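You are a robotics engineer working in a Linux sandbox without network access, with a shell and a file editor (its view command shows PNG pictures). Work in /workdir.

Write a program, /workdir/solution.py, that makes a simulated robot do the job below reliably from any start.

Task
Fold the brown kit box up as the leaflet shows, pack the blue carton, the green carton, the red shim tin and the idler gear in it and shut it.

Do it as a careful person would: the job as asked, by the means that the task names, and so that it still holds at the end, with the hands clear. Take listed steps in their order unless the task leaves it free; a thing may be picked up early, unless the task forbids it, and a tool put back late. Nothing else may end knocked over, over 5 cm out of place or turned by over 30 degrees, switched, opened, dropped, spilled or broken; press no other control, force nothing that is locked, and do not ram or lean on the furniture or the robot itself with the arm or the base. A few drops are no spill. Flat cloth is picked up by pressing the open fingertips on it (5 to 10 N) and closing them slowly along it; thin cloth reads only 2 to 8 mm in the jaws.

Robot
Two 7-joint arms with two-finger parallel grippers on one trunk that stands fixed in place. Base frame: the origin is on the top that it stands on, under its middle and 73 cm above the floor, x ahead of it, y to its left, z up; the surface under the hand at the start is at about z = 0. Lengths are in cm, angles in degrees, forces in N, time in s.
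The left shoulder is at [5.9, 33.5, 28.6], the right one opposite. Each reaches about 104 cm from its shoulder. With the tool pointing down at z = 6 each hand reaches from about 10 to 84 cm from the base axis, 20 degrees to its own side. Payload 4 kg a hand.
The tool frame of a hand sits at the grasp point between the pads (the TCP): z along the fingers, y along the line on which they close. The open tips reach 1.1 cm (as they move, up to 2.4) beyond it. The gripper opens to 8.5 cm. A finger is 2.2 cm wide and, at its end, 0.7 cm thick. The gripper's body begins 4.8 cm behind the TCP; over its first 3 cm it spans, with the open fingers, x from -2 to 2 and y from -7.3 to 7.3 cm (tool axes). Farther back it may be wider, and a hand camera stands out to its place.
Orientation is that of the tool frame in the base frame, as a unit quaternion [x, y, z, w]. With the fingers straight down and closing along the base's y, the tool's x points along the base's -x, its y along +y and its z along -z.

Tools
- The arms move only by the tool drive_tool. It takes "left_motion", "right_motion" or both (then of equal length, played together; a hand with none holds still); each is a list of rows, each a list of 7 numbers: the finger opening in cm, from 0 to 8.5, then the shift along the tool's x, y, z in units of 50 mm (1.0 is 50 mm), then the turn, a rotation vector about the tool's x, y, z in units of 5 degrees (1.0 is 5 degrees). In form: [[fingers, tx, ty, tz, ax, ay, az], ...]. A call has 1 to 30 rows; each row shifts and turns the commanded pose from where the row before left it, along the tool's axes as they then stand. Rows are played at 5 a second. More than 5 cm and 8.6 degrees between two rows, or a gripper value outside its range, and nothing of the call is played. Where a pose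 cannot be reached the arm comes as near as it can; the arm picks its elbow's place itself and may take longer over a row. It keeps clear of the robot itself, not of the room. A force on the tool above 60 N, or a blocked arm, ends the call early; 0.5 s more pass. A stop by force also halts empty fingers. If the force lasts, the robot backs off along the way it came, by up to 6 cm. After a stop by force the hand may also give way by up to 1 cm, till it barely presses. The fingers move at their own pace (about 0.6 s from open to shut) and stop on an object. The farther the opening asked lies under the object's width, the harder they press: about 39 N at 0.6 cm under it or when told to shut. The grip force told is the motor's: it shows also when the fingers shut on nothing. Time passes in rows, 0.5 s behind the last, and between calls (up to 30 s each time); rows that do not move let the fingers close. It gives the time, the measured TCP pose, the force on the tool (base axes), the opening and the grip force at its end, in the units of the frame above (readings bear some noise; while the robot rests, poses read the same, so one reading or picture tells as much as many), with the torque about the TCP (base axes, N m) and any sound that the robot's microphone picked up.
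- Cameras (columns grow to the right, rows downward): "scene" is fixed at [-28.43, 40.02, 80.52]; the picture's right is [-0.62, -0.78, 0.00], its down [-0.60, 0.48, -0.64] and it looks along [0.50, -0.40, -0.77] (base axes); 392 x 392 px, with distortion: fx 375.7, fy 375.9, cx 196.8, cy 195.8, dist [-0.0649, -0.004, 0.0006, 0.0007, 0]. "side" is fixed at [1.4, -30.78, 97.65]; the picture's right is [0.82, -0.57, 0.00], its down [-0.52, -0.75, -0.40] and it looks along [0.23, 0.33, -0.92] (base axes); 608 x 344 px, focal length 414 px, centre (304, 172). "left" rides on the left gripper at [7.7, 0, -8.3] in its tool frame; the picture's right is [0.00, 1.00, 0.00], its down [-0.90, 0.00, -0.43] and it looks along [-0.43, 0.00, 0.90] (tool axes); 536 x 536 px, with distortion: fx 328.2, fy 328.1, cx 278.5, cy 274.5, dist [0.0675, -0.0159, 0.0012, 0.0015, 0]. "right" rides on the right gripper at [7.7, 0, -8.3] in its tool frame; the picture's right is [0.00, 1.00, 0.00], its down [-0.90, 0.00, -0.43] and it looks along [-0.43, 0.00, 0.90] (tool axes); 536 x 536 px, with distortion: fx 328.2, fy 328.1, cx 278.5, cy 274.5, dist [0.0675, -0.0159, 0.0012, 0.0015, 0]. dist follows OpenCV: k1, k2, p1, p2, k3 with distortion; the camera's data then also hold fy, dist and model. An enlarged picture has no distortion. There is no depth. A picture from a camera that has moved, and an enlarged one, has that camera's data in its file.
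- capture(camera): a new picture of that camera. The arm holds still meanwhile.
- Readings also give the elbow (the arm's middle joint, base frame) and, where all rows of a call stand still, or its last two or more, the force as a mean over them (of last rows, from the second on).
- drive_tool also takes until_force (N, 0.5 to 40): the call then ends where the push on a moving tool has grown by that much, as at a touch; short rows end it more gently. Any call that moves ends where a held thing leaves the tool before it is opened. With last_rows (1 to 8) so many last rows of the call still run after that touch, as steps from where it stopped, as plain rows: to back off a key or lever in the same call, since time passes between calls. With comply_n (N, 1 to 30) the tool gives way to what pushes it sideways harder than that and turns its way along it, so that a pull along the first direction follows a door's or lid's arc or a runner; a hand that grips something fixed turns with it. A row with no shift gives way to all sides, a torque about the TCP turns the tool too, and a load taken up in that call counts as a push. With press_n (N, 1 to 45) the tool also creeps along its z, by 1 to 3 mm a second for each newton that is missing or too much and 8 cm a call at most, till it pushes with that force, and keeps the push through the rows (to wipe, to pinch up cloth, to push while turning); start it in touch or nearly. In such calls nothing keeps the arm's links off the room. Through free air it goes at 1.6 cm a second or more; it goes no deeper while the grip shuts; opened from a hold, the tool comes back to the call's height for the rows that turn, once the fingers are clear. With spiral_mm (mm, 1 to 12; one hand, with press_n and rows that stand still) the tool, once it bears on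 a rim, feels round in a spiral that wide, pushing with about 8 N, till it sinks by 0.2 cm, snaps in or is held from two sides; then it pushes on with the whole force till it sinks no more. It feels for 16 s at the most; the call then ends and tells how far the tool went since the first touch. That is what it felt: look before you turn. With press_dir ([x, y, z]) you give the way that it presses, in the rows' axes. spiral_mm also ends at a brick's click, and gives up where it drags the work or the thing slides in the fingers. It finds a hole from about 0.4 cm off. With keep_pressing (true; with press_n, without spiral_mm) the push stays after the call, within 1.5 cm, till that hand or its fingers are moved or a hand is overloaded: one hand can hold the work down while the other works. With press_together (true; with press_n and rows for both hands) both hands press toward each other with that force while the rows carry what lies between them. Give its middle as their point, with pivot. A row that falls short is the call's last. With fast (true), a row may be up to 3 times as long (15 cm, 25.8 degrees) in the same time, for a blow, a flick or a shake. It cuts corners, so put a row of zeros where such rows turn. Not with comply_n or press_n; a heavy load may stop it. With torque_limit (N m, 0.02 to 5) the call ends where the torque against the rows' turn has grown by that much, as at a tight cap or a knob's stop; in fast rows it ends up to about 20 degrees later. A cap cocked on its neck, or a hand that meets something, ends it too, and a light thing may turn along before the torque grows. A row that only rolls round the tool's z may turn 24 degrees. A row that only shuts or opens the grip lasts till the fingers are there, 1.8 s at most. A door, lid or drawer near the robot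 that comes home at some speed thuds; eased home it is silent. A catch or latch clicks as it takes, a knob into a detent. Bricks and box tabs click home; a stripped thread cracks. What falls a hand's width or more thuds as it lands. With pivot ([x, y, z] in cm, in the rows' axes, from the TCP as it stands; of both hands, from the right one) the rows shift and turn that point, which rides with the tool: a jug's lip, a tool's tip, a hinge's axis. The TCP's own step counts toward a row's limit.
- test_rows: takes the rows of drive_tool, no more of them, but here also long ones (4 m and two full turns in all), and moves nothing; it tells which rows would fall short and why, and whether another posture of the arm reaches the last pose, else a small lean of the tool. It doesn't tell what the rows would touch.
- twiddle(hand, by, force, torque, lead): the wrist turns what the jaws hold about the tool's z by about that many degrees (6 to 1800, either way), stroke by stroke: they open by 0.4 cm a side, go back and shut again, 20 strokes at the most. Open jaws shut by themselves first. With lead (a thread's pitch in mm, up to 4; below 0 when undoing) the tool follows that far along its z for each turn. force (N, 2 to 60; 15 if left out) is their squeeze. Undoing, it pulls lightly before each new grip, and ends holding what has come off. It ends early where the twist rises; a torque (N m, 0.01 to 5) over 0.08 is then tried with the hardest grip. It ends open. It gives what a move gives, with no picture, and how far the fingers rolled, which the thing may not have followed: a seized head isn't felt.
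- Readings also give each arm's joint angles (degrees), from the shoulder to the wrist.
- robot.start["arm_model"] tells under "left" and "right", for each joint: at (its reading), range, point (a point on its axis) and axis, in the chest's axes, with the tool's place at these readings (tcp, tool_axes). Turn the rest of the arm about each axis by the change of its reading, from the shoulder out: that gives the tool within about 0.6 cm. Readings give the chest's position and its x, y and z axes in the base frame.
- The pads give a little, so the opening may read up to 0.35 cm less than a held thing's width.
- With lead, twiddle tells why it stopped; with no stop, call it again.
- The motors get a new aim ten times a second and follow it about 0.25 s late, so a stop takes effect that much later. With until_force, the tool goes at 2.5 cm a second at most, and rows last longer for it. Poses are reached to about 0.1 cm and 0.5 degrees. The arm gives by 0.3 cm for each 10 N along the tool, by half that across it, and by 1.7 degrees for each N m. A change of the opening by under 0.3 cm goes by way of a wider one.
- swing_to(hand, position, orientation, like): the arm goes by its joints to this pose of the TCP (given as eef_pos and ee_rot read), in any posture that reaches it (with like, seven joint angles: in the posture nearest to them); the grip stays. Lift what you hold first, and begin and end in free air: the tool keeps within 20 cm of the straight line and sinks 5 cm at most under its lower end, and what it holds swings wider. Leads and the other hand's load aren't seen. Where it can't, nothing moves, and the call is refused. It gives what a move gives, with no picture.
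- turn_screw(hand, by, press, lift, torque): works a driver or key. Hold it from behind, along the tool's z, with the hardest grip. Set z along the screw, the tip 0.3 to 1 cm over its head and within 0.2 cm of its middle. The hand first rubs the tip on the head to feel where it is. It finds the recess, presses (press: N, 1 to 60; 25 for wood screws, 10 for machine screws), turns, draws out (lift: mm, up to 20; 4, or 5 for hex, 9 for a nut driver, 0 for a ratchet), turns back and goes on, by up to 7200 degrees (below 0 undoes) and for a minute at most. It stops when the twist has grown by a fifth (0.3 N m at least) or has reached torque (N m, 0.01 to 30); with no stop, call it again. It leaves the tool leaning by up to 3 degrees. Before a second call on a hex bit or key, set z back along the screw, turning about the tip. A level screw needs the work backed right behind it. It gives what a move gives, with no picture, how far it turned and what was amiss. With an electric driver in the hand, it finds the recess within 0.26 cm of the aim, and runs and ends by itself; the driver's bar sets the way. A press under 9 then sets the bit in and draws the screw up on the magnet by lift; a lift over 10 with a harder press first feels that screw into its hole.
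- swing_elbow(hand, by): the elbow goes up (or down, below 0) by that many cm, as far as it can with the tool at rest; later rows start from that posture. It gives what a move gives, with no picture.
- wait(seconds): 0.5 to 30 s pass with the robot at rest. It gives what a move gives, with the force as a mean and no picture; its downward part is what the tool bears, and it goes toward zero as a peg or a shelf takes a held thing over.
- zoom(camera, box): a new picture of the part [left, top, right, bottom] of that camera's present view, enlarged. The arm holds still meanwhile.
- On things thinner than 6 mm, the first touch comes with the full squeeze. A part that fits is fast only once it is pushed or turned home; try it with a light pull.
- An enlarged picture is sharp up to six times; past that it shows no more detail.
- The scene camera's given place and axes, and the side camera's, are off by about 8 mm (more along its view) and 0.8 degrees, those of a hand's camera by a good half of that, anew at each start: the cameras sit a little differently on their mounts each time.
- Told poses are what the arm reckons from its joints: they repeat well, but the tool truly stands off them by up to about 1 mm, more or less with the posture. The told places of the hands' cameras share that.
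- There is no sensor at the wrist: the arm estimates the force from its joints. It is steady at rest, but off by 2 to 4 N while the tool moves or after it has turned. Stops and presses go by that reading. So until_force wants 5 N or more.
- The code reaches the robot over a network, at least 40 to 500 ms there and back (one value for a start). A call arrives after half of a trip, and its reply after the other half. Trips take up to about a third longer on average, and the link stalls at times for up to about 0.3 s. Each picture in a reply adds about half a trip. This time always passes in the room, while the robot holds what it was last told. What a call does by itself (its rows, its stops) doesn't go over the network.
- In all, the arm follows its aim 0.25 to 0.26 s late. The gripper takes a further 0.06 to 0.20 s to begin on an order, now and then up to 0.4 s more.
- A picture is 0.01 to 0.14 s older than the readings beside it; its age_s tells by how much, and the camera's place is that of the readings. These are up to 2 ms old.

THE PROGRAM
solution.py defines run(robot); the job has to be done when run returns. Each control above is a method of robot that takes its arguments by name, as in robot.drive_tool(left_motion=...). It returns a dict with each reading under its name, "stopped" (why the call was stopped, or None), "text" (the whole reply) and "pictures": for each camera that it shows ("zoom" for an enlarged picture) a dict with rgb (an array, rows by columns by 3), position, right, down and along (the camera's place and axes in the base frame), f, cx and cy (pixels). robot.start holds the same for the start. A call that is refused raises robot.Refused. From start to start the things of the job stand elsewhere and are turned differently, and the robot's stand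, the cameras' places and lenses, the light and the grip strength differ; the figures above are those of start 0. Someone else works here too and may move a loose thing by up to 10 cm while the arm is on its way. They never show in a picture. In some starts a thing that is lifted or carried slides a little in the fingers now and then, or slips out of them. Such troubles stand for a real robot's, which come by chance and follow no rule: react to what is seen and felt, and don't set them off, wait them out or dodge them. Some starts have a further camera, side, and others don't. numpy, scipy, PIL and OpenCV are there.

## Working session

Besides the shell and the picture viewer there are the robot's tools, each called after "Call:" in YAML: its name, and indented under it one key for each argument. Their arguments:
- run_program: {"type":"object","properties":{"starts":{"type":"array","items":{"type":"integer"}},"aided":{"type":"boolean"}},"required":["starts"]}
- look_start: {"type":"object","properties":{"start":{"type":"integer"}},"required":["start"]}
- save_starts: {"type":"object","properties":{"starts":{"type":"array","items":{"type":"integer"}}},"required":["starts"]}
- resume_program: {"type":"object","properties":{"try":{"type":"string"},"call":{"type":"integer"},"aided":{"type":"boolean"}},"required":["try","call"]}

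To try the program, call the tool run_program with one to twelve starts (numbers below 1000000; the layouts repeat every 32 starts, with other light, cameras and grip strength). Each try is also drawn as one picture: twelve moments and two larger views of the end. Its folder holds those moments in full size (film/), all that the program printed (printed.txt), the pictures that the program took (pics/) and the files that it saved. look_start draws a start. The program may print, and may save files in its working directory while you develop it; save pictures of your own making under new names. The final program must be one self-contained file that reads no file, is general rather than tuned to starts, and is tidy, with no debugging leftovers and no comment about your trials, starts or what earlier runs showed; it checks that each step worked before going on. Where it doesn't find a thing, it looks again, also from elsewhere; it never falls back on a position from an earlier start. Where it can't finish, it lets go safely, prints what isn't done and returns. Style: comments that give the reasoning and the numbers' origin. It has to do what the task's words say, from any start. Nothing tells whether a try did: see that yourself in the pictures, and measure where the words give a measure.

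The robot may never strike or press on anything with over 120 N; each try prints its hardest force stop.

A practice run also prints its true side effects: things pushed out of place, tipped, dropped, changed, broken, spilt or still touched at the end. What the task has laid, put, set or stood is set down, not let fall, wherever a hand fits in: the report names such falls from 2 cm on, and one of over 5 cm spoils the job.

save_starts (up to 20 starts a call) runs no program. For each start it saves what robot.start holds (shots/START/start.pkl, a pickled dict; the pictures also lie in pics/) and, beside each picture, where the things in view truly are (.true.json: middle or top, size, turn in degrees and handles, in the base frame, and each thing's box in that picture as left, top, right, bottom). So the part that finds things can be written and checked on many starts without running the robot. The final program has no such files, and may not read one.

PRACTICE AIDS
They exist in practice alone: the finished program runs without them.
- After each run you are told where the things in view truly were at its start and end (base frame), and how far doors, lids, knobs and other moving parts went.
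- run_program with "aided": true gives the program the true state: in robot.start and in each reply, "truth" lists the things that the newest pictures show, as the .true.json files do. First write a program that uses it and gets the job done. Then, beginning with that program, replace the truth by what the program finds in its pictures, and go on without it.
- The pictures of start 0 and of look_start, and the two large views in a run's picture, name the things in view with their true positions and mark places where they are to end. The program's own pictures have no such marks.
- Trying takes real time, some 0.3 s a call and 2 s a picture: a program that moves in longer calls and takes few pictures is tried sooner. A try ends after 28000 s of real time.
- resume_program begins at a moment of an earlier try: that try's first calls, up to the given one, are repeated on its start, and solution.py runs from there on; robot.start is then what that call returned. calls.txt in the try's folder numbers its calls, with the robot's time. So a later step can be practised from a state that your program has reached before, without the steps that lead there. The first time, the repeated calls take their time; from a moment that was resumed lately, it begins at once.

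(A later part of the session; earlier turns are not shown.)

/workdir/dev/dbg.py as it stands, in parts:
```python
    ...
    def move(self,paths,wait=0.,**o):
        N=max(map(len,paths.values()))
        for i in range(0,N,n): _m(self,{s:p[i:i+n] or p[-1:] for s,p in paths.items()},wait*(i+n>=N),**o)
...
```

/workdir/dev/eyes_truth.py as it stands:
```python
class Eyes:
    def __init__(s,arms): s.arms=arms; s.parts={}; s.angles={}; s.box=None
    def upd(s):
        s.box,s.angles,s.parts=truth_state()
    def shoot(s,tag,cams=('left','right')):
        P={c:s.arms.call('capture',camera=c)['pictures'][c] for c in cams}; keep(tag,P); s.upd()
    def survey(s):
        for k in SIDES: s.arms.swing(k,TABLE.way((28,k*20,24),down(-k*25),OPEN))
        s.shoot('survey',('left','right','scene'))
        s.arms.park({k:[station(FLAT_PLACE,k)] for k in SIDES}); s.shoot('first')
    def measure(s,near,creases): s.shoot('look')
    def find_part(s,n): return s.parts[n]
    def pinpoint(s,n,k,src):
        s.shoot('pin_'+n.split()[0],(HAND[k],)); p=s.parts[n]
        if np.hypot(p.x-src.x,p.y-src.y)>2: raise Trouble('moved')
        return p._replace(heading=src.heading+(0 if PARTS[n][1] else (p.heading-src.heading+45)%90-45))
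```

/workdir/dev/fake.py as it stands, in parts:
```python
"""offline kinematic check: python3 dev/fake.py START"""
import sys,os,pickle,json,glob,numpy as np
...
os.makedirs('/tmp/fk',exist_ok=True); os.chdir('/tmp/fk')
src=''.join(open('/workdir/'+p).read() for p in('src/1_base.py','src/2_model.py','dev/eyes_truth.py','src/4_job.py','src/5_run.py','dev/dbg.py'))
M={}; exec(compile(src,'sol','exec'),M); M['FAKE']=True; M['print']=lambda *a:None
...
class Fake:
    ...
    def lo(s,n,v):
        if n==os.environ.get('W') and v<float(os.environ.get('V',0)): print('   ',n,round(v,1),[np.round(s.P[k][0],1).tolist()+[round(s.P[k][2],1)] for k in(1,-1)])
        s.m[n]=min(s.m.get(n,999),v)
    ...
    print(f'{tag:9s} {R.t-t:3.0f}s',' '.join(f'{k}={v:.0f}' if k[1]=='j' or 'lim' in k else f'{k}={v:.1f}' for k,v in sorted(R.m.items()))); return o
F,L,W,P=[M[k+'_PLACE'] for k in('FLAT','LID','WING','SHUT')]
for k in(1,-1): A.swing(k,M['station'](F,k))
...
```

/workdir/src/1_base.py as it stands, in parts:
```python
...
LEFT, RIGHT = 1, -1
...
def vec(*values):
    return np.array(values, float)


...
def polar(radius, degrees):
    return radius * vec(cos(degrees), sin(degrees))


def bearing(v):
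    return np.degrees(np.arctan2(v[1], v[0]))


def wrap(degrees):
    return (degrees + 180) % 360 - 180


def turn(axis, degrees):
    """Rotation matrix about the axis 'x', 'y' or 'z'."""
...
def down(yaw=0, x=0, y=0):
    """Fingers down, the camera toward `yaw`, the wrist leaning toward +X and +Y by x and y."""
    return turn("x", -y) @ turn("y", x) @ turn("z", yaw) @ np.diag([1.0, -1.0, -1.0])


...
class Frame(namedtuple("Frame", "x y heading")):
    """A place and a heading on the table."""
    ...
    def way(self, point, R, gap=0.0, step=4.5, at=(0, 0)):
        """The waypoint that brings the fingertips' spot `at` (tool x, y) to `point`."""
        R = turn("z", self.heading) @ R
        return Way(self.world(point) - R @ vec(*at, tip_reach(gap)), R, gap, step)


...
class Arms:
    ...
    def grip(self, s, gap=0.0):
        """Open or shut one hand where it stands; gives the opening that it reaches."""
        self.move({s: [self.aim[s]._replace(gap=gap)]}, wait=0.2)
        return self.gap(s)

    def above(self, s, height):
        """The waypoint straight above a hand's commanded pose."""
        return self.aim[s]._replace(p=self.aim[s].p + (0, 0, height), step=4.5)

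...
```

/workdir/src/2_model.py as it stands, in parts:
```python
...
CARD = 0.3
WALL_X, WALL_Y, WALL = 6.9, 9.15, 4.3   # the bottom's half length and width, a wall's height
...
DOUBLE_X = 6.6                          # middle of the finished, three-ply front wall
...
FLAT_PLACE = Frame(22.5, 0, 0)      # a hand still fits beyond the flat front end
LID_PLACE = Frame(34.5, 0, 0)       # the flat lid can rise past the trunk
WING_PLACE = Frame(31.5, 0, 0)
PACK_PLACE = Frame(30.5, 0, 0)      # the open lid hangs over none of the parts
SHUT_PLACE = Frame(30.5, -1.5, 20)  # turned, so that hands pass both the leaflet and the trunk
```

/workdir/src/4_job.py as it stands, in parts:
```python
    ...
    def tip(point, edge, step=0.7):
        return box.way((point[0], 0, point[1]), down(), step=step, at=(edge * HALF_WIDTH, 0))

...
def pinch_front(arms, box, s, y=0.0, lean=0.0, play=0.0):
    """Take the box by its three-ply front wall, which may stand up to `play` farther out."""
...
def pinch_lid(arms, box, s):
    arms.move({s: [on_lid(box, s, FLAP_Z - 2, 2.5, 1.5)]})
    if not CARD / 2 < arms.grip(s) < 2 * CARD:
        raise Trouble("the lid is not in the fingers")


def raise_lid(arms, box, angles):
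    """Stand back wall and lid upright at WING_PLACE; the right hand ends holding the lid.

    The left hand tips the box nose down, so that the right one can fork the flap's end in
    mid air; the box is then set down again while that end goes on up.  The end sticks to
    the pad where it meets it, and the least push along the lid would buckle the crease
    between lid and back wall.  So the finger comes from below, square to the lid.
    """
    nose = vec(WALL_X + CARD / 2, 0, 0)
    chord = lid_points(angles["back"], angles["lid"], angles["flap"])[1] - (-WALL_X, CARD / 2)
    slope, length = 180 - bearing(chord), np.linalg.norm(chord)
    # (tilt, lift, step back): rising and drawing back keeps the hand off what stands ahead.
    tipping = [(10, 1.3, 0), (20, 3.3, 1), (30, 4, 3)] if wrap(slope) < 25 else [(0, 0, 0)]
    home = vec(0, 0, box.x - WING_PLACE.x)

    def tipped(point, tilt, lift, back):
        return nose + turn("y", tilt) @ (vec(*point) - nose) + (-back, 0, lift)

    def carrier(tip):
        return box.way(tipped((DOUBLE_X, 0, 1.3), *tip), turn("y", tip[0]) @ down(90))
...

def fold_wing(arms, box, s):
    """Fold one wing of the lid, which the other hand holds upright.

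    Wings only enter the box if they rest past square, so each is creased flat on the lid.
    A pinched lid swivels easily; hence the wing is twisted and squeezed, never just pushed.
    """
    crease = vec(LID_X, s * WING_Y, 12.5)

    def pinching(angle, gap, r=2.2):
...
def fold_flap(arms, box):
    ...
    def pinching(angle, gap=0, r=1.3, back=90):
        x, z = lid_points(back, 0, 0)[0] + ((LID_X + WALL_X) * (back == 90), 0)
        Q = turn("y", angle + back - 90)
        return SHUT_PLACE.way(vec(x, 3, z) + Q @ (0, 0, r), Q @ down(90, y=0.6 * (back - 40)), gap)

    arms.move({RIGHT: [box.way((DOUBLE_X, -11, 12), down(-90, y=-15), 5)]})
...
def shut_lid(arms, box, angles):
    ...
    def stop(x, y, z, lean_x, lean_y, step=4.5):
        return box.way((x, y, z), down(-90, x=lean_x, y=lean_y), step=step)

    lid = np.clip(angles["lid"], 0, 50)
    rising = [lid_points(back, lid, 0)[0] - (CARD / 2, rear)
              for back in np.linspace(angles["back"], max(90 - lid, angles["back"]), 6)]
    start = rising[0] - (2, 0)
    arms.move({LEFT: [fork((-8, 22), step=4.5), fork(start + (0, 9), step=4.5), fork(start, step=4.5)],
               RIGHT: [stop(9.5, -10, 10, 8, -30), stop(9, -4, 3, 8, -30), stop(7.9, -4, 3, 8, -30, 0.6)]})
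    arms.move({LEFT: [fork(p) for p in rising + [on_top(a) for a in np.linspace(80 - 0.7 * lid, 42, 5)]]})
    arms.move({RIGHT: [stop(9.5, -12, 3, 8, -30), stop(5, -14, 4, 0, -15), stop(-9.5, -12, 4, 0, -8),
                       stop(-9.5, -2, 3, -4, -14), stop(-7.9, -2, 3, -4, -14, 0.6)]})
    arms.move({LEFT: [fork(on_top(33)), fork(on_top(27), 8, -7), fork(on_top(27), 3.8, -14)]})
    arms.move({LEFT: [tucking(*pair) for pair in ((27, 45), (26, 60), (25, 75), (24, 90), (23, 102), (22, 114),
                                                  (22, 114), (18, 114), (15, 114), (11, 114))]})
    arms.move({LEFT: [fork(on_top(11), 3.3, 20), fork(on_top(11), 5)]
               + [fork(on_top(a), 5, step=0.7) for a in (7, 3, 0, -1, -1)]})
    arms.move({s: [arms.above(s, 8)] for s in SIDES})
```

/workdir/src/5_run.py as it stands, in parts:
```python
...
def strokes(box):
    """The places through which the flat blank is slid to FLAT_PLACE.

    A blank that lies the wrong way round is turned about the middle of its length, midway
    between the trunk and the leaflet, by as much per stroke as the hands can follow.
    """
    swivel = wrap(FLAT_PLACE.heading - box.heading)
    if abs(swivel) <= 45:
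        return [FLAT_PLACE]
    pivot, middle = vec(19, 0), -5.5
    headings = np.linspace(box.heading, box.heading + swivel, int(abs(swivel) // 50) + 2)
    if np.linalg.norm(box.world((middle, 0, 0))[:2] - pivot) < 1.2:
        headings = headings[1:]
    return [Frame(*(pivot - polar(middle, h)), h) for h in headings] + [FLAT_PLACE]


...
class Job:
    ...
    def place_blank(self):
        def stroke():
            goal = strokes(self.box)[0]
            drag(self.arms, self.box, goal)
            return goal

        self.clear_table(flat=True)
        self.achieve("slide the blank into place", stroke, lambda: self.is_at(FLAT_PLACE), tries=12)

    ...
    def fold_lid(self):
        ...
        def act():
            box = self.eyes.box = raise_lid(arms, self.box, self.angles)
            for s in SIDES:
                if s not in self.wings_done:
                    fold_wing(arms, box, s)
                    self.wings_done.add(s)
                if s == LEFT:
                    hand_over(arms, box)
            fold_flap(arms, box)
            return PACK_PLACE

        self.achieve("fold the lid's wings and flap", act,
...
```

```bash
cd /workdir && python3 - <<'E'
p='src/4_job.py'; s=open(p).read()
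a=s.index("    # (tilt, lift, step back)"); b=s.index("def fold_wing")
s=s[:a]+'''    # (tilt, lift, step ahead): 3 cm ahead let the flat lid rise past the trunk; then rising
    # and drawing back keeps the leaning hand off what stands in front.
    tipping = [(0, 0, 3), (10, 1.3, 3), (20, 3.3, 2), (30, 4, 0)] if slope < 25 else [(0, 0, 0)]

    def tipped(point, tilt, lift, ahead):
        return nose + turn("y", tilt) @ (vec(*point) - nose) + (ahead, 0, lift)

    def carrier(tip):
        return LID_PLACE.way(tipped((DOUBLE_X, 0, 1.3), *tip), turn("y", tip[0]) @ down(90), step=2.5)

    def fork(tip, angle, offset=(0, 0, -1.6), gap=8):
        x, z = (-WALL_X, CARD / 2) + polar(length, 180 - angle)
        return LID_PLACE.way(tipped((x, -4.5, z), *tip) + offset, down(-90, y=-15), gap, at=(0, gap / 2))

    pinch_front(arms, box, LEFT)
    top = vec(*tipping[-1])
    arms.move({LEFT: [carrier(tip) for tip in tipping], RIGHT: [fork(top, slope, (6, -12, 4))]})
    arms.move({RIGHT: [fork(top, slope, offset) for offset in ((-1.5, 0, 3), (-1.5, 0, -3), (-0.8, 0, -3))]})
    shares = np.linspace(0, 1, 14)
    arms.move({LEFT: [carrier((1 - u) * top) for u in shares],
               RIGHT: [fork((1 - u) * top, slope + u * (90 - slope)) for u in shares]
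               + [fork((0, 0, 0), 90, (-0.3, 0, -1.6), 2.5)]})
    pinch_lid(arms, LID_PLACE, RIGHT)
    arms.grip(LEFT, 3)
    arms.move({LEFT: [arms.above(LEFT, 8)]})


'''+s[b:]
s=s.replace("slope, length = 180 - bearing(chord)","slope, length = wrap(180 - bearing(chord))").replace("upright at WING_PLACE","upright at LID_PLACE").replace("play=3)","play=2.6)")
s=s.replace("[stop(9.5, -12, 3, 8, -30), stop(5, -14, 4, 0, -15),","[stop(8.3, -10, 6, 8, -30), stop(5, -14, 5, 0, -15),")
open(p,'w').write(s)
p='src/2_model.py'; s=open(p).read()
s=s.replace('''LID_PLACE = Frame(34.5, 0, 0)       # the flat lid can rise past the trunk
WING_PLACE = Frame(31.5, 0, 0)
''','''LID_PLACE = Frame(31.5, 0, 0)       # the hands reach the back ears and the upright lid
''')
open(p,'w').write(s)
p='src/5_run.py'; s=open(p).read()
s=s.replace('''            box = self.eyes.box = raise_lid(arms, self.box, self.angles)
''','''            raise_lid(arms, self.box, self.angles)
            box = self.eyes.box = LID_PLACE
''').replace("            return PACK_PLACE\n","            return SHUT_PLACE\n")
s=s.replace("vec(19, 0), -5.5","vec(18, 0), -5.5").replace("int(abs(swivel) // 50) + 2","int(abs(swivel) // 38) + 2").replace("- pivot) < 1.2","- pivot) < 2").replace("tries=12","tries=16")
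open(p,'w').write(s)
p='dev/fake.py'; s=open(p).read()
s=s.replace("('FLAT','LID','WING','SHUT')","('FLAT','LID','LID','SHUT')").replace("round(s.P[k][2],1)","round(float(s.P[k][2]),1)")
open(p,'w').write(s)
p='dev/eyes_truth.py'; s=open(p).read()
s=s.replace("s.shoot('pin_'","old=s.parts[n]; s.shoot('pin_'").replace("(p.heading-src.heading+45)","(p.heading-old.heading+45)")
open(p,'w').write(s)
E
./mk truth; python3 dev/fake.py | cut -c1-125
```

```text
drag        9s hh=14.0 ld=28.5 leaf=4.9 lj2=11 lj6=25 llim=57 pole=7.1 rd=28.0 rj2=11 rj6=14 rlim=58
turn        8s hh=16.1 ld=28.1 leaf=8.8 lj2=11 lj6=23 llim=57 pole=8.4 rd=29.1 rj2=11 rj6=11 rlim=57
turn        9s hh=16.7 ld=28.5 leaf=7.2 lj2=11 lj6=24 llim=57 pole=9.1 rd=26.9 rj2=11 rj6=18 rlim=57
turn        9s hh=17.2 ld=25.0 leaf=4.6 lj2=11 lj6=22 llim=57 pole=10.3 rd=28.5 rj2=11 rj6=29 rlim=56
turn        9s hh=17.2 ld=26.7 leaf=5.9 lj2=11 lj6=24 llim=56 pole=13.7 rd=27.2 rj2=12 rj6=26 rlim=57
turn        9s hh=17.2 ld=27.3 leaf=3.8 lj2=11 lj6=21 llim=56 pole=9.6 rd=28.6 rj2=12 rj6=26 rlim=58
turn        9s hh=15.1 ld=28.0 leaf=4.5 lj2=11 lj6=16 llim=56 pole=6.9 rd=28.2 rj2=12 rj6=17 rlim=58
turn        8s hh=14.3 ld=33.9 leaf=6.9 lj2=11 lj6=18 llim=56 pole=6.7 rd=27.7 rj2=12 rj6=16 rlim=58
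side       18s hh=3.0 ld=26.0 leaf=14.1 lj2=10 lj6=7 llim=51 pole=11.3 rd=27.9 rj2=12 rj6=-5 rlim=58
side       20s hh=3.0 ld=27.9 leaf=14.1 lj2=11 lj6=-8 llim=55 pole=11.3 rd=26.1 rj2=10 rj6=7 rlim=34 swing=1.0
ear        14s hh=2.5 ld=30.2 leaf=8.3 lj2=10 lj6=18 llim=45 pole=12.4 rd=27.9 rj2=12 rj6=-5 rlim=58
ear        14s hh=2.5 ld=27.9 leaf=8.3 lj2=11 lj6=-7 llim=56 pole=12.4 rd=30.3 rj2=10 rj6=17 rlim=37
roll       40s hh=-0.6 ld=38.6 leaf=0.6 lj2=11 lj6=25 llim=56 pole=2.0 rd=25.4 rj2=7 rj6=-15 rlim=-0 swing=1.0
catch      25s hh=3.4 ld=35.2 leaf=4.7 lj2=11 lj6=19 llim=25 pole=1.8 rd=25.6 rj2=6 rj6=-10 rlim=-15 swing=1.0
carry      10s hh=3.9 ld=38.1 leaf=2.9 lj2=12 lj6=29 llim=36 pole=15.1 rd=40.4 rj2=14 rj6=59 rlim=53
bear       11s hh=1.9 ld=27.1 leaf=10.1 lj2=14 lj6=12 llim=30 pole=8.3 rd=31.4 rj2=20 rj6=2 rlim=53
bear       11s hh=1.9 ld=31.4 leaf=10.1 lj2=19 lj6=2 llim=52 pole=8.3 rd=27.2 rj2=15 rj6=12 rlim=26
lid        17s hh=1.3 ld=45.0 leaf=1.1 lj2=22 lj6=36 llim=37 pole=4.3 rd=29.9 rj2=-20 rj6=24 rlim=28
wing       19s hh=5.0 ld=26.2 leaf=9.3 lj2=3 lj6=28 llim=-15 pole=13.8
over        6s hh=5.1 ld=30.3 leaf=21.1 lj2=-4 lj6=28 llim=58 pole=15.1 rd=30.5 rj2=-7 rj6=24 rlim=52
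wing       18s hh=5.0 leaf=13.9 pole=13.8 rd=26.5 rj2=3 rj6=26 rlim=-34
flap       26s hh=5.1 ld=28.6 leaf=0.4 lj2=1 lj6=14 llim=-21 pole=2.5 rd=33.0 rj2=22 rj6=19 rlim=19 swing=1.0
shut       22s hh=1.6 ld=42.9 leaf=1.0 lj2=14 lj6=39 llim=-7 pole=4.4 rd=25.6 rj2=12 rj6=0 rlim=50
343.9000000000004
```

Call:
run_program:
  starts: [64,89,75,92,67,69,73,78]
  aided: true

```text
start 64: the program ran to its end; ended at 640 s after 274 calls; force stops 0; side effects: none; picture: runs/057_start64/film.png
truly, at the start (base frame, cm): brown kit box middle [15.1, -2.5, 0.2], turned -106.0 degrees; blue carton middle [5.7, 23.5, 1.0], turned -67.0 degrees; brown kit box inside top [15.2, -2.5, 0.3], turned -106.0 degrees; green carton middle [17.5, 19.4, 0.9], turned 111.0 degrees; red shim tin middle [20.4, -21.4, 0.9], turned 103.0 degrees; idler gear middle [30.2, -24.5, 0.9], turned -14.0 degrees; leaflet middle [53.7, -2.6, 13.3], turned -88.0 degrees; brown kit box lid flap middle [39.8, -9.6, 0.2], turned to 0.0 degrees (shut 90.0, open 0.0); brown kit box right lid wing middle [29.4, -17.4, 0.2], turned to 0.0 degrees (shut 90.0, open 0.0); brown kit box lid middle [32.0, -7.4, 0.2], turned to -0.0 degrees (shut 90.0, open 0.0); brown kit box left lid wing middle [35.1, 2.4, 0.2], turned to 0.0 degrees (shut 90.0, open 0.0); brown kit box right back ear middle [20.6, -15.8, 0.2], turned to 0.0 degrees (shut 90.0, open 0.0); brown kit box left back ear middle [26.9, 5.9, 0.2], turned to 0.0 degrees (shut 90.0, open 0.0); brown kit box back wall middle [23.8, -5.0, 0.2], turned to -0.0 degrees (shut 90.0, open 0.0); brown kit box left side middle [18.2, 8.4, 0.2], turned to 0.0 degrees (shut 90.0, open 0.0)
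truly, at the end (base frame, cm): brown kit box middle [30.9, -1.3, 0.2], turned 110.0 degrees; blue carton middle [34.4, -4.2, 1.3], turned 17.0 degrees; brown kit box inside top [30.7, -1.3, 0.3], turned 110.0 degrees; green carton middle [29.0, -5.8, 1.2], turned 110.0 degrees; red shim tin middle [26.7, 1.2, 1.2], turned 102.0 degrees; idler gear middle [32.0, 3.1, 1.2], turned -4.0 degrees; brown kit box right front ear middle [34.9, 7.1, 2.3], turned to 89.5 degrees (shut 90.0, open 0.0); brown kit box left lid wing middle [33.4, -9.5, 2.7], turned to 95.2 degrees (shut 90.0, open 0.0); brown kit box left side middle [34.0, -9.9, 2.3], turned to 89.7 degrees (shut 90.0, open 0.0); brown kit box wall top middle [37.1, 1.0, 4.5], turned to 83.1 degrees (shut 90.0, open 0.0); brown kit box left front ear middle [39.3, -5.1, 2.3], turned to 89.5 degrees (shut 90.0, open 0.0); brown kit box front wall middle [37.4, 1.1, 2.3], turned to 89.3 degrees (shut 90.0, open 0.0); brown kit box right lid wing middle [27.5, 6.6, 2.7], turned to 94.7 degrees (shut 90.0, open 0.0); brown kit box right side middle [27.8, 7.4, 2.3], turned to 89.7 degrees (shut 90.0, open 0.0); brown kit box inner wall middle [36.8, 0.9, 2.4], turned to 95.9 degrees (shut 90.0, open 0.0); brown kit box lid flap middle [36.3, 0.7, 2.4], turned to 85.3 degrees (shut 90.0, open 0.0)
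truly, parts that move: brown kit box lid flap turns from 90 (shut) to 0 (open) degrees: 0 at the start, -1 to 97.3 on the way, 85.3 at the end; brown kit box right lid wing turns from 90 (shut) to 0 (open) degrees: 0 at the start, -0.5 to 172 on the way, 94.7 at the end; brown kit box lid turns from 90 (shut) to 0 (open) degrees: -0 at the start, -0.4 to 94.2 on the way, 94.2 at the end; brown kit box left lid wing turns from 90 (shut) to 0 (open) degrees: 0 at the start, -0.1 to 172 on the way, 95.2 at the end; brown kit box right back ear turns from 90 (shut) to 0 (open) degrees: 0 at the start, -70.2 to 163.3 on the way, 89.3 at the end; brown kit box left back ear turns from 90 (shut) to 0 (open) degrees: 0 at the start, -70.6 to 165.7 on the way, 89.3 at the end; brown kit box back wall turns from 90 (shut) to 0 (open) degrees: -0 at the start, -0.2 to 90.6 on the way, 87.2 at the end; brown kit box left side turns from 90 (shut) to 0 (open) degrees: 0 at the start, -0.2 to 158.4 on the way, 89.7 at the end

start 89: the program ran to its end; ended at 513 s after 260 calls; force stops 0; side effects: none; picture: runs/057_start89/film.png
truly, at the start (base frame, cm): brown kit box middle [21.2, -4.7, 0.2], turned 82.0 degrees; blue carton middle [26.1, -29.7, 1.0], turned 64.0 degrees; brown kit box inside top [21.0, -4.7, 0.3], turned 82.0 degrees; green carton middle [-0.1, -23.8, 0.9], turned 98.0 degrees; red shim tin middle [18.1, 18.5, 0.9], turned 104.0 degrees; idler gear middle [7.8, 15.0, 0.9], turned -94.0 degrees; brown kit box inner wall middle [35.1, -6.6, 0.2], turned to -0.0 degrees (shut 90.0, open 0.0); brown kit box right front ear middle [31.9, 5.2, 0.2], turned to -0.0 degrees (shut 90.0, open 0.0); brown kit box wall top middle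 [32.6, -6.3, 0.2], turned to -0.0 degrees (shut 90.0, open 0.0); brown kit box front wall middle [30.2, -6.0, 0.2], turned to -0.0 degrees (shut 90.0, open 0.0); brown kit box right side middle [22.7, 6.5, 0.2], turned to 0.0 degrees (shut 90.0, open 0.0); brown kit box left front ear middle [28.8, -17.2, 0.2], turned to -0.0 degrees (shut 90.0, open 0.0); brown kit box left side middle [19.6, -15.9, 0.2], turned to 0.0 degrees (shut 90.0, open 0.0); brown kit box right back ear middle [13.8, 7.7, 0.2], turned to 0.0 degrees (shut 90.0, open 0.0); brown kit box back wall middle [12.2, -3.5, 0.2], turned to -0.0 degrees (shut 90.0, open 0.0)
truly, at the end (base frame, cm): brown kit box middle [31.1, -1.2, 0.2], turned 110.0 degrees; blue carton middle [34.7, -3.9, 1.3], turned 110.0 degrees; brown kit box inside top [30.9, -1.3, 0.3], turned 110.0 degrees; green carton middle [29.6, -5.8, 1.2], turned 20.0 degrees; red shim tin middle [26.9, 1.1, 1.2], turned 154.0 degrees; idler gear middle [32.2, 3.1, 1.2], turned 7.0 degrees; brown kit box right front ear middle [35.0, 7.1, 2.3], turned to 89.5 degrees (shut 90.0, open 0.0); brown kit box left lid wing middle [33.6, -9.5, 2.7], turned to 92.8 degrees (shut 90.0, open 0.0); brown kit box left side middle [34.3, -9.8, 2.3], turned to 89.4 degrees (shut 90.0, open 0.0); brown kit box wall top middle [37.3, 1.1, 4.5], turned to 82.8 degrees (shut 90.0, open 0.0); brown kit box left front ear middle [39.5, -5.0, 2.3], turned to 89.5 degrees (shut 90.0, open 0.0); brown kit box front wall middle [37.6, 1.2, 2.3], turned to 89.4 degrees (shut 90.0, open 0.0); brown kit box inner wall middle [36.9, 0.9, 2.4], turned to 96.2 degrees (shut 90.0, open 0.0); brown kit box right lid wing middle [27.6, 6.6, 2.7], turned to 94.9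 degrees (shut 90.0, open 0.0); brown kit box right side middle [27.9, 7.4, 2.3], turned to 89.4 degrees (shut 90.0, open 0.0); brown kit box lid flap middle [36.5, 0.8, 2.4], turned to 85.3 degrees (shut 90.0, open 0.0)
truly, parts that move: brown kit box inner wall turns from 90 (shut) to 0 (open) degrees: -0 at the start, -0 to 111.1 on the way, 96.2 at the end; brown kit box right front ear turns from 90 (shut) to 0 (open) degrees: -0 at the start, -69.7 to 159.5 on the way, 89.5 at the end; brown kit box wall top turns from 90 (shut) to 0 (open) degrees: -0 at the start, -0 to 97.5 on the way, 82.8 at the end; brown kit box front wall turns from 90 (shut) to 0 (open) degrees: -0 at the start, -0 to 90.7 on the way, 89.4 at the end; brown kit box right side turns from 90 (shut) to 0 (open) degrees: 0 at the start, -0.1 to 158 on the way, 89.4 at the end; brown kit box left front ear turns from 90 (shut) to 0 (open) degrees: -0 at the start, -73.5 to 162 on the way, 89.5 at the end; brown kit box left side turns from 90 (shut) to 0 (open) degrees: 0 at the start, 0 to 159.2 on the way, 89.4 at the end; brown kit box right back ear turns from 90 (shut) to 0 (open) degrees: 0 at the start, -69.7 to 161.3 on the way, 89.5 at the end

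start 75: the program ran to its end; ended at 498 s after 240 calls; force stops 0; side effects: none; picture: runs/057_start75/film.png
truly, at the start (base frame, cm): brown kit box middle [25.6, 2.9, 0.2], turned 82.0 degrees; blue carton middle [30.6, -28.5, 1.0], turned -157.0 degrees; brown kit box inside top [25.4, 2.9, 0.3], turned 82.0 degrees; green carton middle [9.3, -15.0, 0.9], turned -42.0 degrees; red shim tin middle [27.8, 22.1, 0.9], turned -34.0 degrees; idler gear middle [0.2, 20.5, 0.9], turned -34.0 degrees; brown kit box left front ear middle [33.2, -9.6, 0.2], turned to -0.0 degrees (shut 90.0, open 0.0); brown kit box inner wall middle [39.4, 0.9, 0.2], turned to -0.0 degrees (shut 90.0, open 0.0); brown kit box wall top middle [37.0, 1.3, 0.2], turned to -0.0 degrees (shut 90.0, open 0.0); brown kit box right front ear middle [36.3, 12.8, 0.2], turned to -0.0 degrees (shut 90.0, open 0.0); brown kit box front wall middle [34.6, 1.6, 0.2], turned to -0.0 degrees (shut 90.0, open 0.0); brown kit box left side middle [24.0, -8.3, 0.2], turned to 0.0 degrees (shut 90.0, open 0.0); brown kit box right side middle [27.1, 14.1, 0.2], turned to 0.0 degrees (shut 90.0, open 0.0); brown kit box left back ear middle [15.1, -7.1, 0.2], turned to 0.0 degrees (shut 90.0, open 0.0); brown kit box back wall middle [16.6, 4.1, 0.2], turned to -0.0 degrees (shut 90.0, open 0.0)
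truly, at the end (base frame, cm): brown kit box middle [30.8, -1.2, 0.2], turned 110.0 degrees; blue carton middle [31.8, 3.2, 1.3], turned -159.0 degrees; brown kit box inside top [30.6, -1.2, 0.3], turned 110.0 degrees; green carton middle [26.6, 1.2, 1.2], turned -71.0 degrees; red shim tin middle [34.5, -3.9, 1.2], turned -4.0 degrees; idler gear middle [29.0, -5.8, 1.2], turned 106.0 degrees; brown kit box right front ear middle [34.8, 7.2, 2.3], turned to 89.5 degrees (shut 90.0, open 0.0); brown kit box left lid wing middle [33.3, -9.4, 2.7], turned to 95.1 degrees (shut 90.0, open 0.0); brown kit box wall top middle [37.0, 1.1, 4.5], turned to 83.0 degrees (shut 90.0, open 0.0); brown kit box left side middle [33.9, -9.8, 2.3], turned to 89.3 degrees (shut 90.0, open 0.0); brown kit box left front ear middle [39.2, -5.0, 2.3], turned to 89.5 degrees (shut 90.0, open 0.0); brown kit box right lid wing middle [27.4, 6.7, 2.7], turned to 94.4 degrees (shut 90.0, open 0.0); brown kit box front wall middle [37.3, 1.2, 2.3], turned to 89.3 degrees (shut 90.0, open 0.0); brown kit box right side middle [27.6, 7.5, 2.3], turned to 89.3 degrees (shut 90.0, open 0.0); brown kit box inner wall middle [36.6, 1.0, 2.4], turned to 96.0 degrees (shut 90.0, open 0.0); brown kit box lid flap middle [36.2, 0.8, 2.5], turned to 85.6 degrees (shut 90.0, open 0.0)
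truly, parts that move: brown kit box left front ear turns from 90 (shut) to 0 (open) degrees: -0 at the start, -70.3 to 160 on the way, 89.5 at the end; brown kit box inner wall turns from 90 (shut) to 0 (open) degrees: -0 at the start, -0 to 110.4 on the way, 96 at the end; brown kit box wall top turns from 90 (shut) to 0 (open) degrees: -0 at the start, -0 to 97.7 on the way, 83 at the end; brown kit box right front ear turns from 90 (shut) to 0 (open) degrees: -0 at the start, -69.2 to 159 on the way, 89.5 at the end; brown kit box front wall turns from 90 (shut) to 0 (open) degrees: -0 at the start, -0 to 90.7 on the way, 89.3 at the end; brown kit box left side turns from 90 (shut) to 0 (open) degrees: 0 at the start, 0 to 158.2 on the way, 89.3 at the end; brown kit box right side turns from 90 (shut) to 0 (open) degrees: 0 at the start, -0.1 to 157.9 on the way, 89.3 at the end; brown kit box left back ear turns from 90 (shut) to 0 (open) degrees: 0 at the start, -70.3 to 160.6 on the way, 89.5 at the end

start 92: the program ran to its end; ended at 434 s after 226 calls; force stops 0; side effects: none; picture: runs/057_start92/film.png
truly, at the start (base frame, cm): brown kit box middle [24.5, -0.6, 0.2], turned 56.0 degrees; blue carton middle [0.7, -17.4, 1.0], turned 55.0 degrees; brown kit box inside top [24.4, -0.5, 0.3], turned 56.0 degrees; green carton middle [13.1, -22.6, 0.9], turned -67.0 degrees; red shim tin middle [20.4, 21.4, 0.9], turned -125.0 degrees; idler gear middle [24.0, 30.1, 0.9], turned 26.0 degrees; brown kit box inner wall middle [36.2, -8.4, 0.2], turned to 0.0 degrees (shut 90.0, open 0.0); brown kit box wall top middle [34.1, -7.0, 0.2], turned to -0.0 degrees (shut 90.0, open 0.0); brown kit box front wall middle [32.1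, -5.6, 0.2], turned to -0.0 degrees (shut 90.0, open 0.0); brown kit box left front ear middle [26.0, -15.1, 0.2], turned to -0.0 degrees (shut 90.0, open 0.0); brown kit box right side middle [30.8, 8.8, 0.2], turned to 0.0 degrees (shut 90.0, open 0.0); brown kit box right front ear middle [38.5, 3.7, 0.2], turned to -0.0 degrees (shut 90.0, open 0.0); brown kit box right back ear middle [23.3, 13.8, 0.2], turned to 0.0 degrees (shut 90.0, open 0.0); brown kit box left side middle [18.2, -10.0, 0.2], turned to 0.0 degrees (shut 90.0, open 0.0); brown kit box right lid wing middle [15.3, 17.9, 0.2], turned to 0.0 degrees (shut 90.0, open 0.0)
truly, at the end (base frame, cm): brown kit box middle [30.7, -1.2, 0.2], turned 110.0 degrees; blue carton middle [26.4, 1.4, 1.3], turned -70.0 degrees; brown kit box inside top [30.6, -1.2, 0.3], turned 110.0 degrees; green carton middle [28.9, -5.6, 1.2], turned -71.0 degrees; red shim tin middle [31.7, 3.3, 1.2], turned -82.0 degrees; idler gear middle [34.2, -3.8, 1.2], turned 44.0 degrees; brown kit box left lid wing middle [33.2, -9.4, 2.8], turned to 94.5 degrees (shut 90.0, open 0.0); brown kit box right front ear middle [34.8, 7.1, 2.3], turned to 89.5 degrees (shut 90.0, open 0.0); brown kit box left side middle [33.8, -9.8, 2.3], turned to 89.2 degrees (shut 90.0, open 0.0); brown kit box wall top middle [36.9, 1.0, 4.5], turned to 83.0 degrees (shut 90.0, open 0.0); brown kit box left front ear middle [39.1, -5.1, 2.3], turned to 89.5 degrees (shut 90.0, open 0.0); brown kit box right lid wing middle [27.4, 6.8, 2.7], turned to 92.8 degrees (shut 90.0, open 0.0); brown kit box front wall middle [37.3, 1.1, 2.3], turned to 89.3 degrees (shut 90.0, open 0.0); brown kit box right side middle [27.6, 7.5, 2.3], turned to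 89.2 degrees (shut 90.0, open 0.0); brown kit box lid flap middle [36.2, 0.7, 2.6], turned to 85.8 degrees (shut 90.0, open 0.0); brown kit box inner wall middle [36.6, 0.9, 2.4], turned to 96.0 degrees (shut 90.0, open 0.0)
truly, parts that move: brown kit box inner wall turns from 90 (shut) to 0 (open) degrees: 0 at the start, 0 to 111 on the way, 96 at the end; brown kit box wall top turns from 90 (shut) to 0 (open) degrees: -0 at the start, -0 to 97.9 on the way, 83 at the end; brown kit box front wall turns from 90 (shut) to 0 (open) degrees: -0 at the start, -0 to 90.8 on the way, 89.3 at the end; brown kit box left front ear turns from 90 (shut) to 0 (open) degrees: -0 at the start, -68.6 to 158.7 on the way, 89.5 at the end; brown kit box right side turns from 90 (shut) to 0 (open) degrees: 0 at the start, 0 to 157.9 on the way, 89.2 at the end; brown kit box right front ear turns from 90 (shut) to 0 (open) degrees: -0 at the start, -69 to 158.5 on the way, 89.5 at the end; brown kit box right back ear turns from 90 (shut) to 0 (open) degrees: 0 at the start, -69 to 163.4 on the way, 89.5 at the end; brown kit box left side turns from 90 (shut) to 0 (open) degrees: 0 at the start, 0 to 157.7 on the way, 89.2 at the end

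start 67: the program ran to its end; ended at 554 s after 293 calls; force stops 4, the hardest at 60 N; side effects: none; picture: runs/057_start67/film.png
truly, at the start (base frame, cm): brown kit box middle [16.4, 1.2, 0.2], turned -88.0 degrees; blue carton middle [17.6, 28.1, 1.0], turned -168.0 degrees; brown kit box inside top [16.6, 1.2, 0.3], turned -88.0 degrees; green carton middle [32.4, 18.8, 0.9], turned -95.0 degrees; red shim tin middle [17.3, -27.6, 0.9], turned -1.0 degrees; idler gear middle [23.3, -14.8, 0.9], turned -122.0 degrees; leaflet middle [53.4, 1.8, 13.3], turned -88.0 degrees; brown kit box left lid wing middle [33.9, 12.3, 0.2], turned to 0.0 degrees (shut 90.0, open 0.0); brown kit box right lid wing middle [34.7, -8.3, 0.2], turned to 0.0 degrees (shut 90.0, open 0.0); brown kit box lid flap middle [42.1, 2.3, 0.2], turned to -0.0 degrees (shut 90.0, open 0.0); brown kit box right back ear middle [25.9, -9.7, 0.2], turned to 0.0 degrees (shut 90.0, open 0.0); brown kit box lid middle [34.0, 2.0, 0.2], turned to 0.0 degrees (shut 90.0, open 0.0); brown kit box left back ear middle [24.9, 12.9, 0.2], turned to 0.0 degrees (shut 90.0, open 0.0); brown kit box back wall middle [25.5, 1.6, 0.2], turned to 0.0 degrees (shut 90.0, open 0.0); brown kit box right side middle [16.9, -10.1, 0.2], turned to 0.0 degrees (shut 90.0, open 0.0); brown kit box left side middle [15.9, 12.5, 0.2], turned to 0.0 degrees (shut 90.0, open 0.0)
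truly, at the end (base frame, cm): brown kit box middle [37.6, 12.1, 0.2], turned 83.0 degrees; blue carton middle [37.2, 15.7, 1.3], turned 173.0 degrees; brown kit box inside top [37.5, 12.1, 0.3], turned 83.0 degrees; green carton middle [41.9, 15.8, 1.2], turned -97.0 degrees; red shim tin middle [36.8, 8.5, 1.2], turned -11.0 degrees; idler gear middle [41.1, 7.4, 1.2], turned -139.0 degrees; brown kit box lid flap middle [23.8, 13.7, 15.2], turned to 83.1 degrees (shut 90.0, open 0.0); brown kit box wall top middle [44.2, 11.4, 4.5], turned to 83.7 degrees (shut 90.0, open 0.0); brown kit box right lid wing middle [27.1, 21.9, 9.3], turned to 96.2 degrees (shut 90.0, open 0.0); brown kit box right front ear middle [44.9, 17.7, 2.2], turned to 89.6 degrees (shut 90.0, open 0.0); brown kit box right side middle [38.7, 21.1, 2.3], turned to 91.8 degrees (shut 90.0, open 0.0); brown kit box inner wall middle [43.8, 11.4, 2.4], turned to 95.3 degrees (shut 90.0, open 0.0); brown kit box front wall middle [44.5, 11.3, 2.3], turned to 89.4 degrees (shut 90.0, open 0.0); leaflet middle [55.4, 3.9, 13.3], turned -90.0 degrees; brown kit box lid middle [24.7, 13.6, 8.5], turned to 33.2 degrees (shut 90.0, open 0.0); brown kit box right back ear middle [31.9, 19.5, 2.2], turned to 90.8 degrees (shut 90.0, open 0.0)
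truly, parts that move: brown kit box left lid wing turns from 90 (shut) to 0 (open) degrees: 0 at the start, -0.3 to 172 on the way, 96.2 at the end; brown kit box right lid wing turns from 90 (shut) to 0 (open) degrees: 0 at the start, -0.7 to 172 on the way, 96.2 at the end; brown kit box lid flap turns from 90 (shut) to 0 (open) degrees: -0 at the start, -12.2 to 158.7 on the way, 83.1 at the end; brown kit box right back ear turns from 90 (shut) to 0 (open) degrees: 0 at the start, -68.5 to 166.4 on the way, 90.8 at the end; brown kit box lid turns from 90 (shut) to 0 (open) degrees: 0 at the start, -0.3 to 65.8 on the way, 33.2 at the end; brown kit box left back ear turns from 90 (shut) to 0 (open) degrees: 0 at the start, -69.8 to 164.7 on the way, 89.8 at the end; brown kit box back wall turns from 90 (shut) to 0 (open) degrees: 0 at the start, -0.1 to 82.6 on the way, 33.2 at the end; brown kit box right side turns from 90 (shut) to 0 (open) degrees: 0 at the start, -0.1 to 157.7 on the way, 91.8 at the end

start 69: the program ran to its end; ended at 487 s after 227 calls; force stops 0; side effects: none; picture: runs/057_start69/film.png
truly, at the start (base frame, cm): brown kit box middle [21.7, 2.9, 0.2], turned 85.0 degrees; blue carton middle [26.4, -20.5, 1.0], turned -8.0 degrees; brown kit box inside top [21.5, 2.9, 0.3], turned 85.0 degrees; green carton middle [20.2, -34.4, 0.9], turned 174.0 degrees; red shim tin middle [29.9, 25.8, 0.9], turned 73.0 degrees; idler gear middle [18.6, 24.3, 0.9], turned -168.0 degrees; brown kit box right front ear middle [31.9, 13.4, 0.2], turned to -0.0 degrees (shut 90.0, open 0.0); brown kit box left front ear middle [30.0, -9.1, 0.2], turned to -0.0 degrees (shut 90.0, open 0.0); brown kit box inner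 wall middle [35.7, 1.8, 0.2], turned to 0.0 degrees (shut 90.0, open 0.0); brown kit box wall top middle [33.2, 2.0, 0.2], turned to -0.0 degrees (shut 90.0, open 0.0); brown kit box front wall middle [30.7, 2.2, 0.2], turned to -0.0 degrees (shut 90.0, open 0.0); brown kit box right side middle [22.6, 14.2, 0.2], turned to 0.0 degrees (shut 90.0, open 0.0); brown kit box left side middle [20.8, -8.4, 0.2], turned to 0.0 degrees (shut 90.0, open 0.0); brown kit box right back ear middle [13.6, 14.9, 0.2], turned to 0.0 degrees (shut 90.0, open 0.0); brown kit box left back ear middle [11.8, -7.6, 0.2], turned to 0.0 degrees (shut 90.0, open 0.0)
truly, at the end (base frame, cm): brown kit box middle [31.1, -1.2, 0.2], turned 111.0 degrees; blue carton middle [32.0, 3.2, 1.3], turned 21.0 degrees; brown kit box inside top [30.9, -1.3, 0.3], turned 111.0 degrees; green carton middle [29.3, -5.8, 1.2], turned -159.0 degrees; red shim tin middle [34.8, -3.8, 1.2], turned 103.0 degrees; idler gear middle [26.9, 1.2, 1.2], turned -138.0 degrees; brown kit box right front ear middle [35.0, 7.1, 2.3], turned to 89.5 degrees (shut 90.0, open 0.0); brown kit box left lid wing middle [33.7, -9.4, 2.7], turned to 95.5 degrees (shut 90.0, open 0.0); brown kit box left side middle [34.3, -9.8, 2.3], turned to 89.3 degrees (shut 90.0, open 0.0); brown kit box wall top middle [37.3, 1.1, 4.5], turned to 81.5 degrees (shut 90.0, open 0.0); brown kit box left front ear middle [39.5, -4.9, 2.3], turned to 89.5 degrees (shut 90.0, open 0.0); brown kit box front wall middle [37.6, 1.2, 2.3], turned to 89.4 degrees (shut 90.0, open 0.0); brown kit box inner wall middle [36.9, 1.0, 2.4], turned to 97.5 degrees (shut 90.0, open 0.0); brown kit box lid flap middle [36.5, 0.8, 2.5], turned to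 85.5 degrees (shut 90.0, open 0.0); brown kit box right lid wing middle [27.6, 6.6, 2.7], turned to 95.4 degrees (shut 90.0, open 0.0); brown kit box right side middle [27.8, 7.3, 2.3], turned to 89.3 degrees (shut 90.0, open 0.0)
truly, parts that move: brown kit box right front ear turns from 90 (shut) to 0 (open) degrees: -0 at the start, -69.5 to 158 on the way, 89.5 at the end; brown kit box left front ear turns from 90 (shut) to 0 (open) degrees: -0 at the start, -69.4 to 157.6 on the way, 89.5 at the end; brown kit box inner wall turns from 90 (shut) to 0 (open) degrees: 0 at the start, 0 to 110.2 on the way, 97.5 at the end; brown kit box wall top turns from 90 (shut) to 0 (open) degrees: -0 at the start, -0 to 98.3 on the way, 81.5 at the end; brown kit box front wall turns from 90 (shut) to 0 (open) degrees: -0 at the start, -0 to 90.7 on the way, 89.4 at the end; brown kit box right side turns from 90 (shut) to 0 (open) degrees: 0 at the start, 0 to 158 on the way, 89.3 at the end; brown kit box left side turns from 90 (shut) to 0 (open) degrees: 0 at the start, 0 to 157.9 on the way, 89.3 at the end; brown kit box right back ear turns from 90 (shut) to 0 (open) degrees: 0 at the start, -69.5 to 164.9 on the way, 89.5 at the end

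start 73: the program ran to its end; ended at 446 s after 232 calls; force stops 0; side effects: none; picture: runs/057_start73/film.png
truly, at the start (base frame, cm): brown kit box middle [25.7, 3.5, 0.2], turned 103.0 degrees; blue carton middle [36.7, -13.2, 1.0], turned -58.0 degrees; brown kit box inside top [25.6, 3.5, 0.3], turned 103.0 degrees; green carton middle [26.5, -24.9, 0.9], turned -163.0 degrees; red shim tin middle [25.1, 35.2, 0.9], turned 176.0 degrees; idler gear middle [21.2, 21.8, 0.9], turned 155.0 degrees; brown kit box left front ear middle [37.3, -5.4, 0.2], turned to -0.0 degrees (shut 90.0, open 0.0); brown kit box inner wall middle [39.4, 6.7, 0.2], turned to -0.0 degrees (shut 90.0, open 0.0); brown kit box wall top middle [37.0, 6.1, 0.2], turned to -0.0 degrees (shut 90.0, open 0.0); brown kit box front wall middle [34.6, 5.6, 0.2], turned to -0.0 degrees (shut 90.0, open 0.0); brown kit box left side middle [28.3, -7.5, 0.2], turned to 0.0 degrees (shut 90.0, open 0.0); brown kit box right front ear middle [32.2, 16.6, 0.2], turned to -0.0 degrees (shut 90.0, open 0.0); brown kit box right side middle [23.2, 14.5, 0.2], turned to 0.0 degrees (shut 90.0, open 0.0); brown kit box left back ear middle [19.5, -9.5, 0.2], turned to 0.0 degrees (shut 90.0, open 0.0)
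truly, at the end (base frame, cm): brown kit box middle [30.8, -1.1, 0.2], turned 110.0 degrees; blue carton middle [31.8, 3.2, 1.3], turned -70.0 degrees; brown kit box inside top [30.7, -1.2, 0.3], turned 110.0 degrees; green carton middle [34.4, -3.7, 1.2], turned -160.0 degrees; red shim tin middle [26.7, 1.4, 1.2], turned -166.0 degrees; idler gear middle [28.5, -4.2, 1.2], turned -169.0 degrees; brown kit box right front ear middle [34.8, 7.2, 2.3], turned to 89.5 degrees (shut 90.0, open 0.0); brown kit box left lid wing middle [33.4, -9.3, 2.7], turned to 94.2 degrees (shut 90.0, open 0.0); brown kit box wall top middle [37.0, 1.2, 4.5], turned to 81.7 degrees (shut 90.0, open 0.0); brown kit box left side middle [34.0, -9.7, 2.3], turned to 89.3 degrees (shut 90.0, open 0.0); brown kit box left front ear middle [39.3, -4.9, 2.3], turned to 89.5 degrees (shut 90.0, open 0.0); brown kit box front wall middle [37.3, 1.3, 2.3], turned to 89.4 degrees (shut 90.0, open 0.0); brown kit box inner wall middle [36.7, 1.0, 2.4], turned to 97.2 degrees (shut 90.0, open 0.0); brown kit box right lid wing middle [27.4, 6.7, 2.7], turned to 94.8 degrees (shut 90.0, open 0.0); brown kit box lid flap middle [36.2, 0.9, 2.5], turned to 85.7 degrees (shut 90.0, open 0.0); brown kit box right side middle [27.6, 7.5, 2.3], turned to 89.3 degrees (shut 90.0, open 0.0)
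truly, parts that move: brown kit box left front ear turns from 90 (shut) to 0 (open) degrees: -0 at the start, -70.7 to 159.3 on the way, 89.5 at the end; brown kit box inner wall turns from 90 (shut) to 0 (open) degrees: -0 at the start, -0 to 110.4 on the way, 97.2 at the end; brown kit box wall top turns from 90 (shut) to 0 (open) degrees: -0 at the start, -0 to 98.4 on the way, 81.7 at the end; brown kit box front wall turns from 90 (shut) to 0 (open) degrees: -0 at the start, -0 to 90.8 on the way, 89.4 at the end; brown kit box left side turns from 90 (shut) to 0 (open) degrees: 0 at the start, 0 to 158.4 on the way, 89.3 at the end; brown kit box right front ear turns from 90 (shut) to 0 (open) degrees: -0 at the start, -67.7 to 156 on the way, 89.5 at the end; brown kit box right side turns from 90 (shut) to 0 (open) degrees: 0 at the start, 0 to 157.5 on the way, 89.3 at the end; brown kit box left back ear turns from 90 (shut) to 0 (open) degrees: 0 at the start, -70.7 to 161.9 on the way, 89.5 at the end

start 78: the program ran to its end; ended at 413 s after 222 calls; force stops 0; side effects: none; picture: runs/057_start78/film.png
truly, at the start (base frame, cm): brown kit box middle [20.9, 4.0, 0.2], turned 92.0 degrees; blue carton middle [26.3, -18.2, 1.0], turned 170.0 degrees; brown kit box inside top [20.8, 4.0, 0.3], turned 92.0 degrees; green carton middle [18.5, -27.6, 0.9], turned -107.0 degrees; red shim tin middle [35.7, 21.9, 0.9], turned 135.0 degrees; idler gear middle [27.1, 23.0, 0.9], turned 162.0 degrees; brown kit box left front ear middle [30.7, -6.9, 0.2], turned to -0.0 degrees (shut 90.0, open 0.0); brown kit box inner wall middle [34.9, 4.6, 0.2], turned to 0.0 degrees (shut 90.0, open 0.0); brown kit box wall top middle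 [32.5, 4.5, 0.2], turned to -0.0 degrees (shut 90.0, open 0.0); brown kit box front wall middle [30.0, 4.4, 0.2], turned to -0.0 degrees (shut 90.0, open 0.0); brown kit box left side middle [21.4, -7.3, 0.2], turned to 0.0 degrees (shut 90.0, open 0.0); brown kit box right front ear middle [29.7, 15.7, 0.2], turned to -0.0 degrees (shut 90.0, open 0.0); brown kit box left back ear middle [12.4, -7.6, 0.2], turned to 0.0 degrees (shut 90.0, open 0.0); brown kit box back wall middle [11.9, 3.6, 0.2], turned to -0.0 degrees (shut 90.0, open 0.0); brown kit box right side middle [20.5, 15.3, 0.2], turned to 0.0 degrees (shut 90.0, open 0.0)
truly, at the end (base frame, cm): brown kit box middle [30.9, -1.3, 0.2], turned 110.0 degrees; blue carton middle [34.6, -3.7, 1.3], turned -160.0 degrees; brown kit box inside top [30.7, -1.3, 0.3], turned 110.0 degrees; green carton middle [29.3, -5.7, 1.2], turned -70.0 degrees; red shim tin middle [32.0, 3.2, 1.2], turned 166.0 degrees; idler gear middle [26.7, 1.3, 1.2], turned -168.0 degrees; brown kit box right front ear middle [34.8, 7.1, 2.3], turned to 89.5 degrees (shut 90.0, open 0.0); brown kit box left lid wing middle [33.4, -9.4, 2.7], turned to 94.8 degrees (shut 90.0, open 0.0); brown kit box left side middle [34.1, -9.8, 2.3], turned to 90.0 degrees (shut 90.0, open 0.0); brown kit box wall top middle [37.1, 1.1, 4.5], turned to 85.5 degrees (shut 90.0, open 0.0); brown kit box left front ear middle [39.3, -5.0, 2.3], turned to 89.5 degrees (shut 90.0, open 0.0); brown kit box front wall middle [37.4, 1.2, 2.3], turned to 89.3 degrees (shut 90.0, open 0.0); brown kit box right lid wing middle [27.4, 6.6, 2.7], turned to 93.8 degrees (shut 90.0, open 0.0); brown kit box lid flap middle [36.3, 0.8, 2.5], turned to 85.7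 degrees (shut 90.0, open 0.0); brown kit box inner wall middle [36.7, 0.9, 2.4], turned to 93.5 degrees (shut 90.0, open 0.0); brown kit box right side middle [27.7, 7.3, 2.3], turned to 89.8 degrees (shut 90.0, open 0.0)
truly, parts that move: brown kit box left front ear turns from 90 (shut) to 0 (open) degrees: -0 at the start, -70.4 to 158.6 on the way, 89.5 at the end; brown kit box inner wall turns from 90 (shut) to 0 (open) degrees: 0 at the start, 0 to 109 on the way, 93.5 at the end; brown kit box wall top turns from 90 (shut) to 0 (open) degrees: -0 at the start, -0 to 97.5 on the way, 85.5 at the end; brown kit box front wall turns from 90 (shut) to 0 (open) degrees: -0 at the start, -0 to 90.7 on the way, 89.3 at the end; brown kit box left side turns from 90 (shut) to 0 (open) degrees: 0 at the start, 0 to 158.3 on the way, 90 at the end; brown kit box right front ear turns from 90 (shut) to 0 (open) degrees: -0 at the start, -72.1 to 160.9 on the way, 89.5 at the end; brown kit box left back ear turns from 90 (shut) to 0 (open) degrees: 0 at the start, -70.4 to 163.1 on the way, 89.3 at the end; brown kit box back wall turns from 90 (shut) to 0 (open) degrees: -0 at the start, -0.3 to 90.6 on the way, 87.1 at the end
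```

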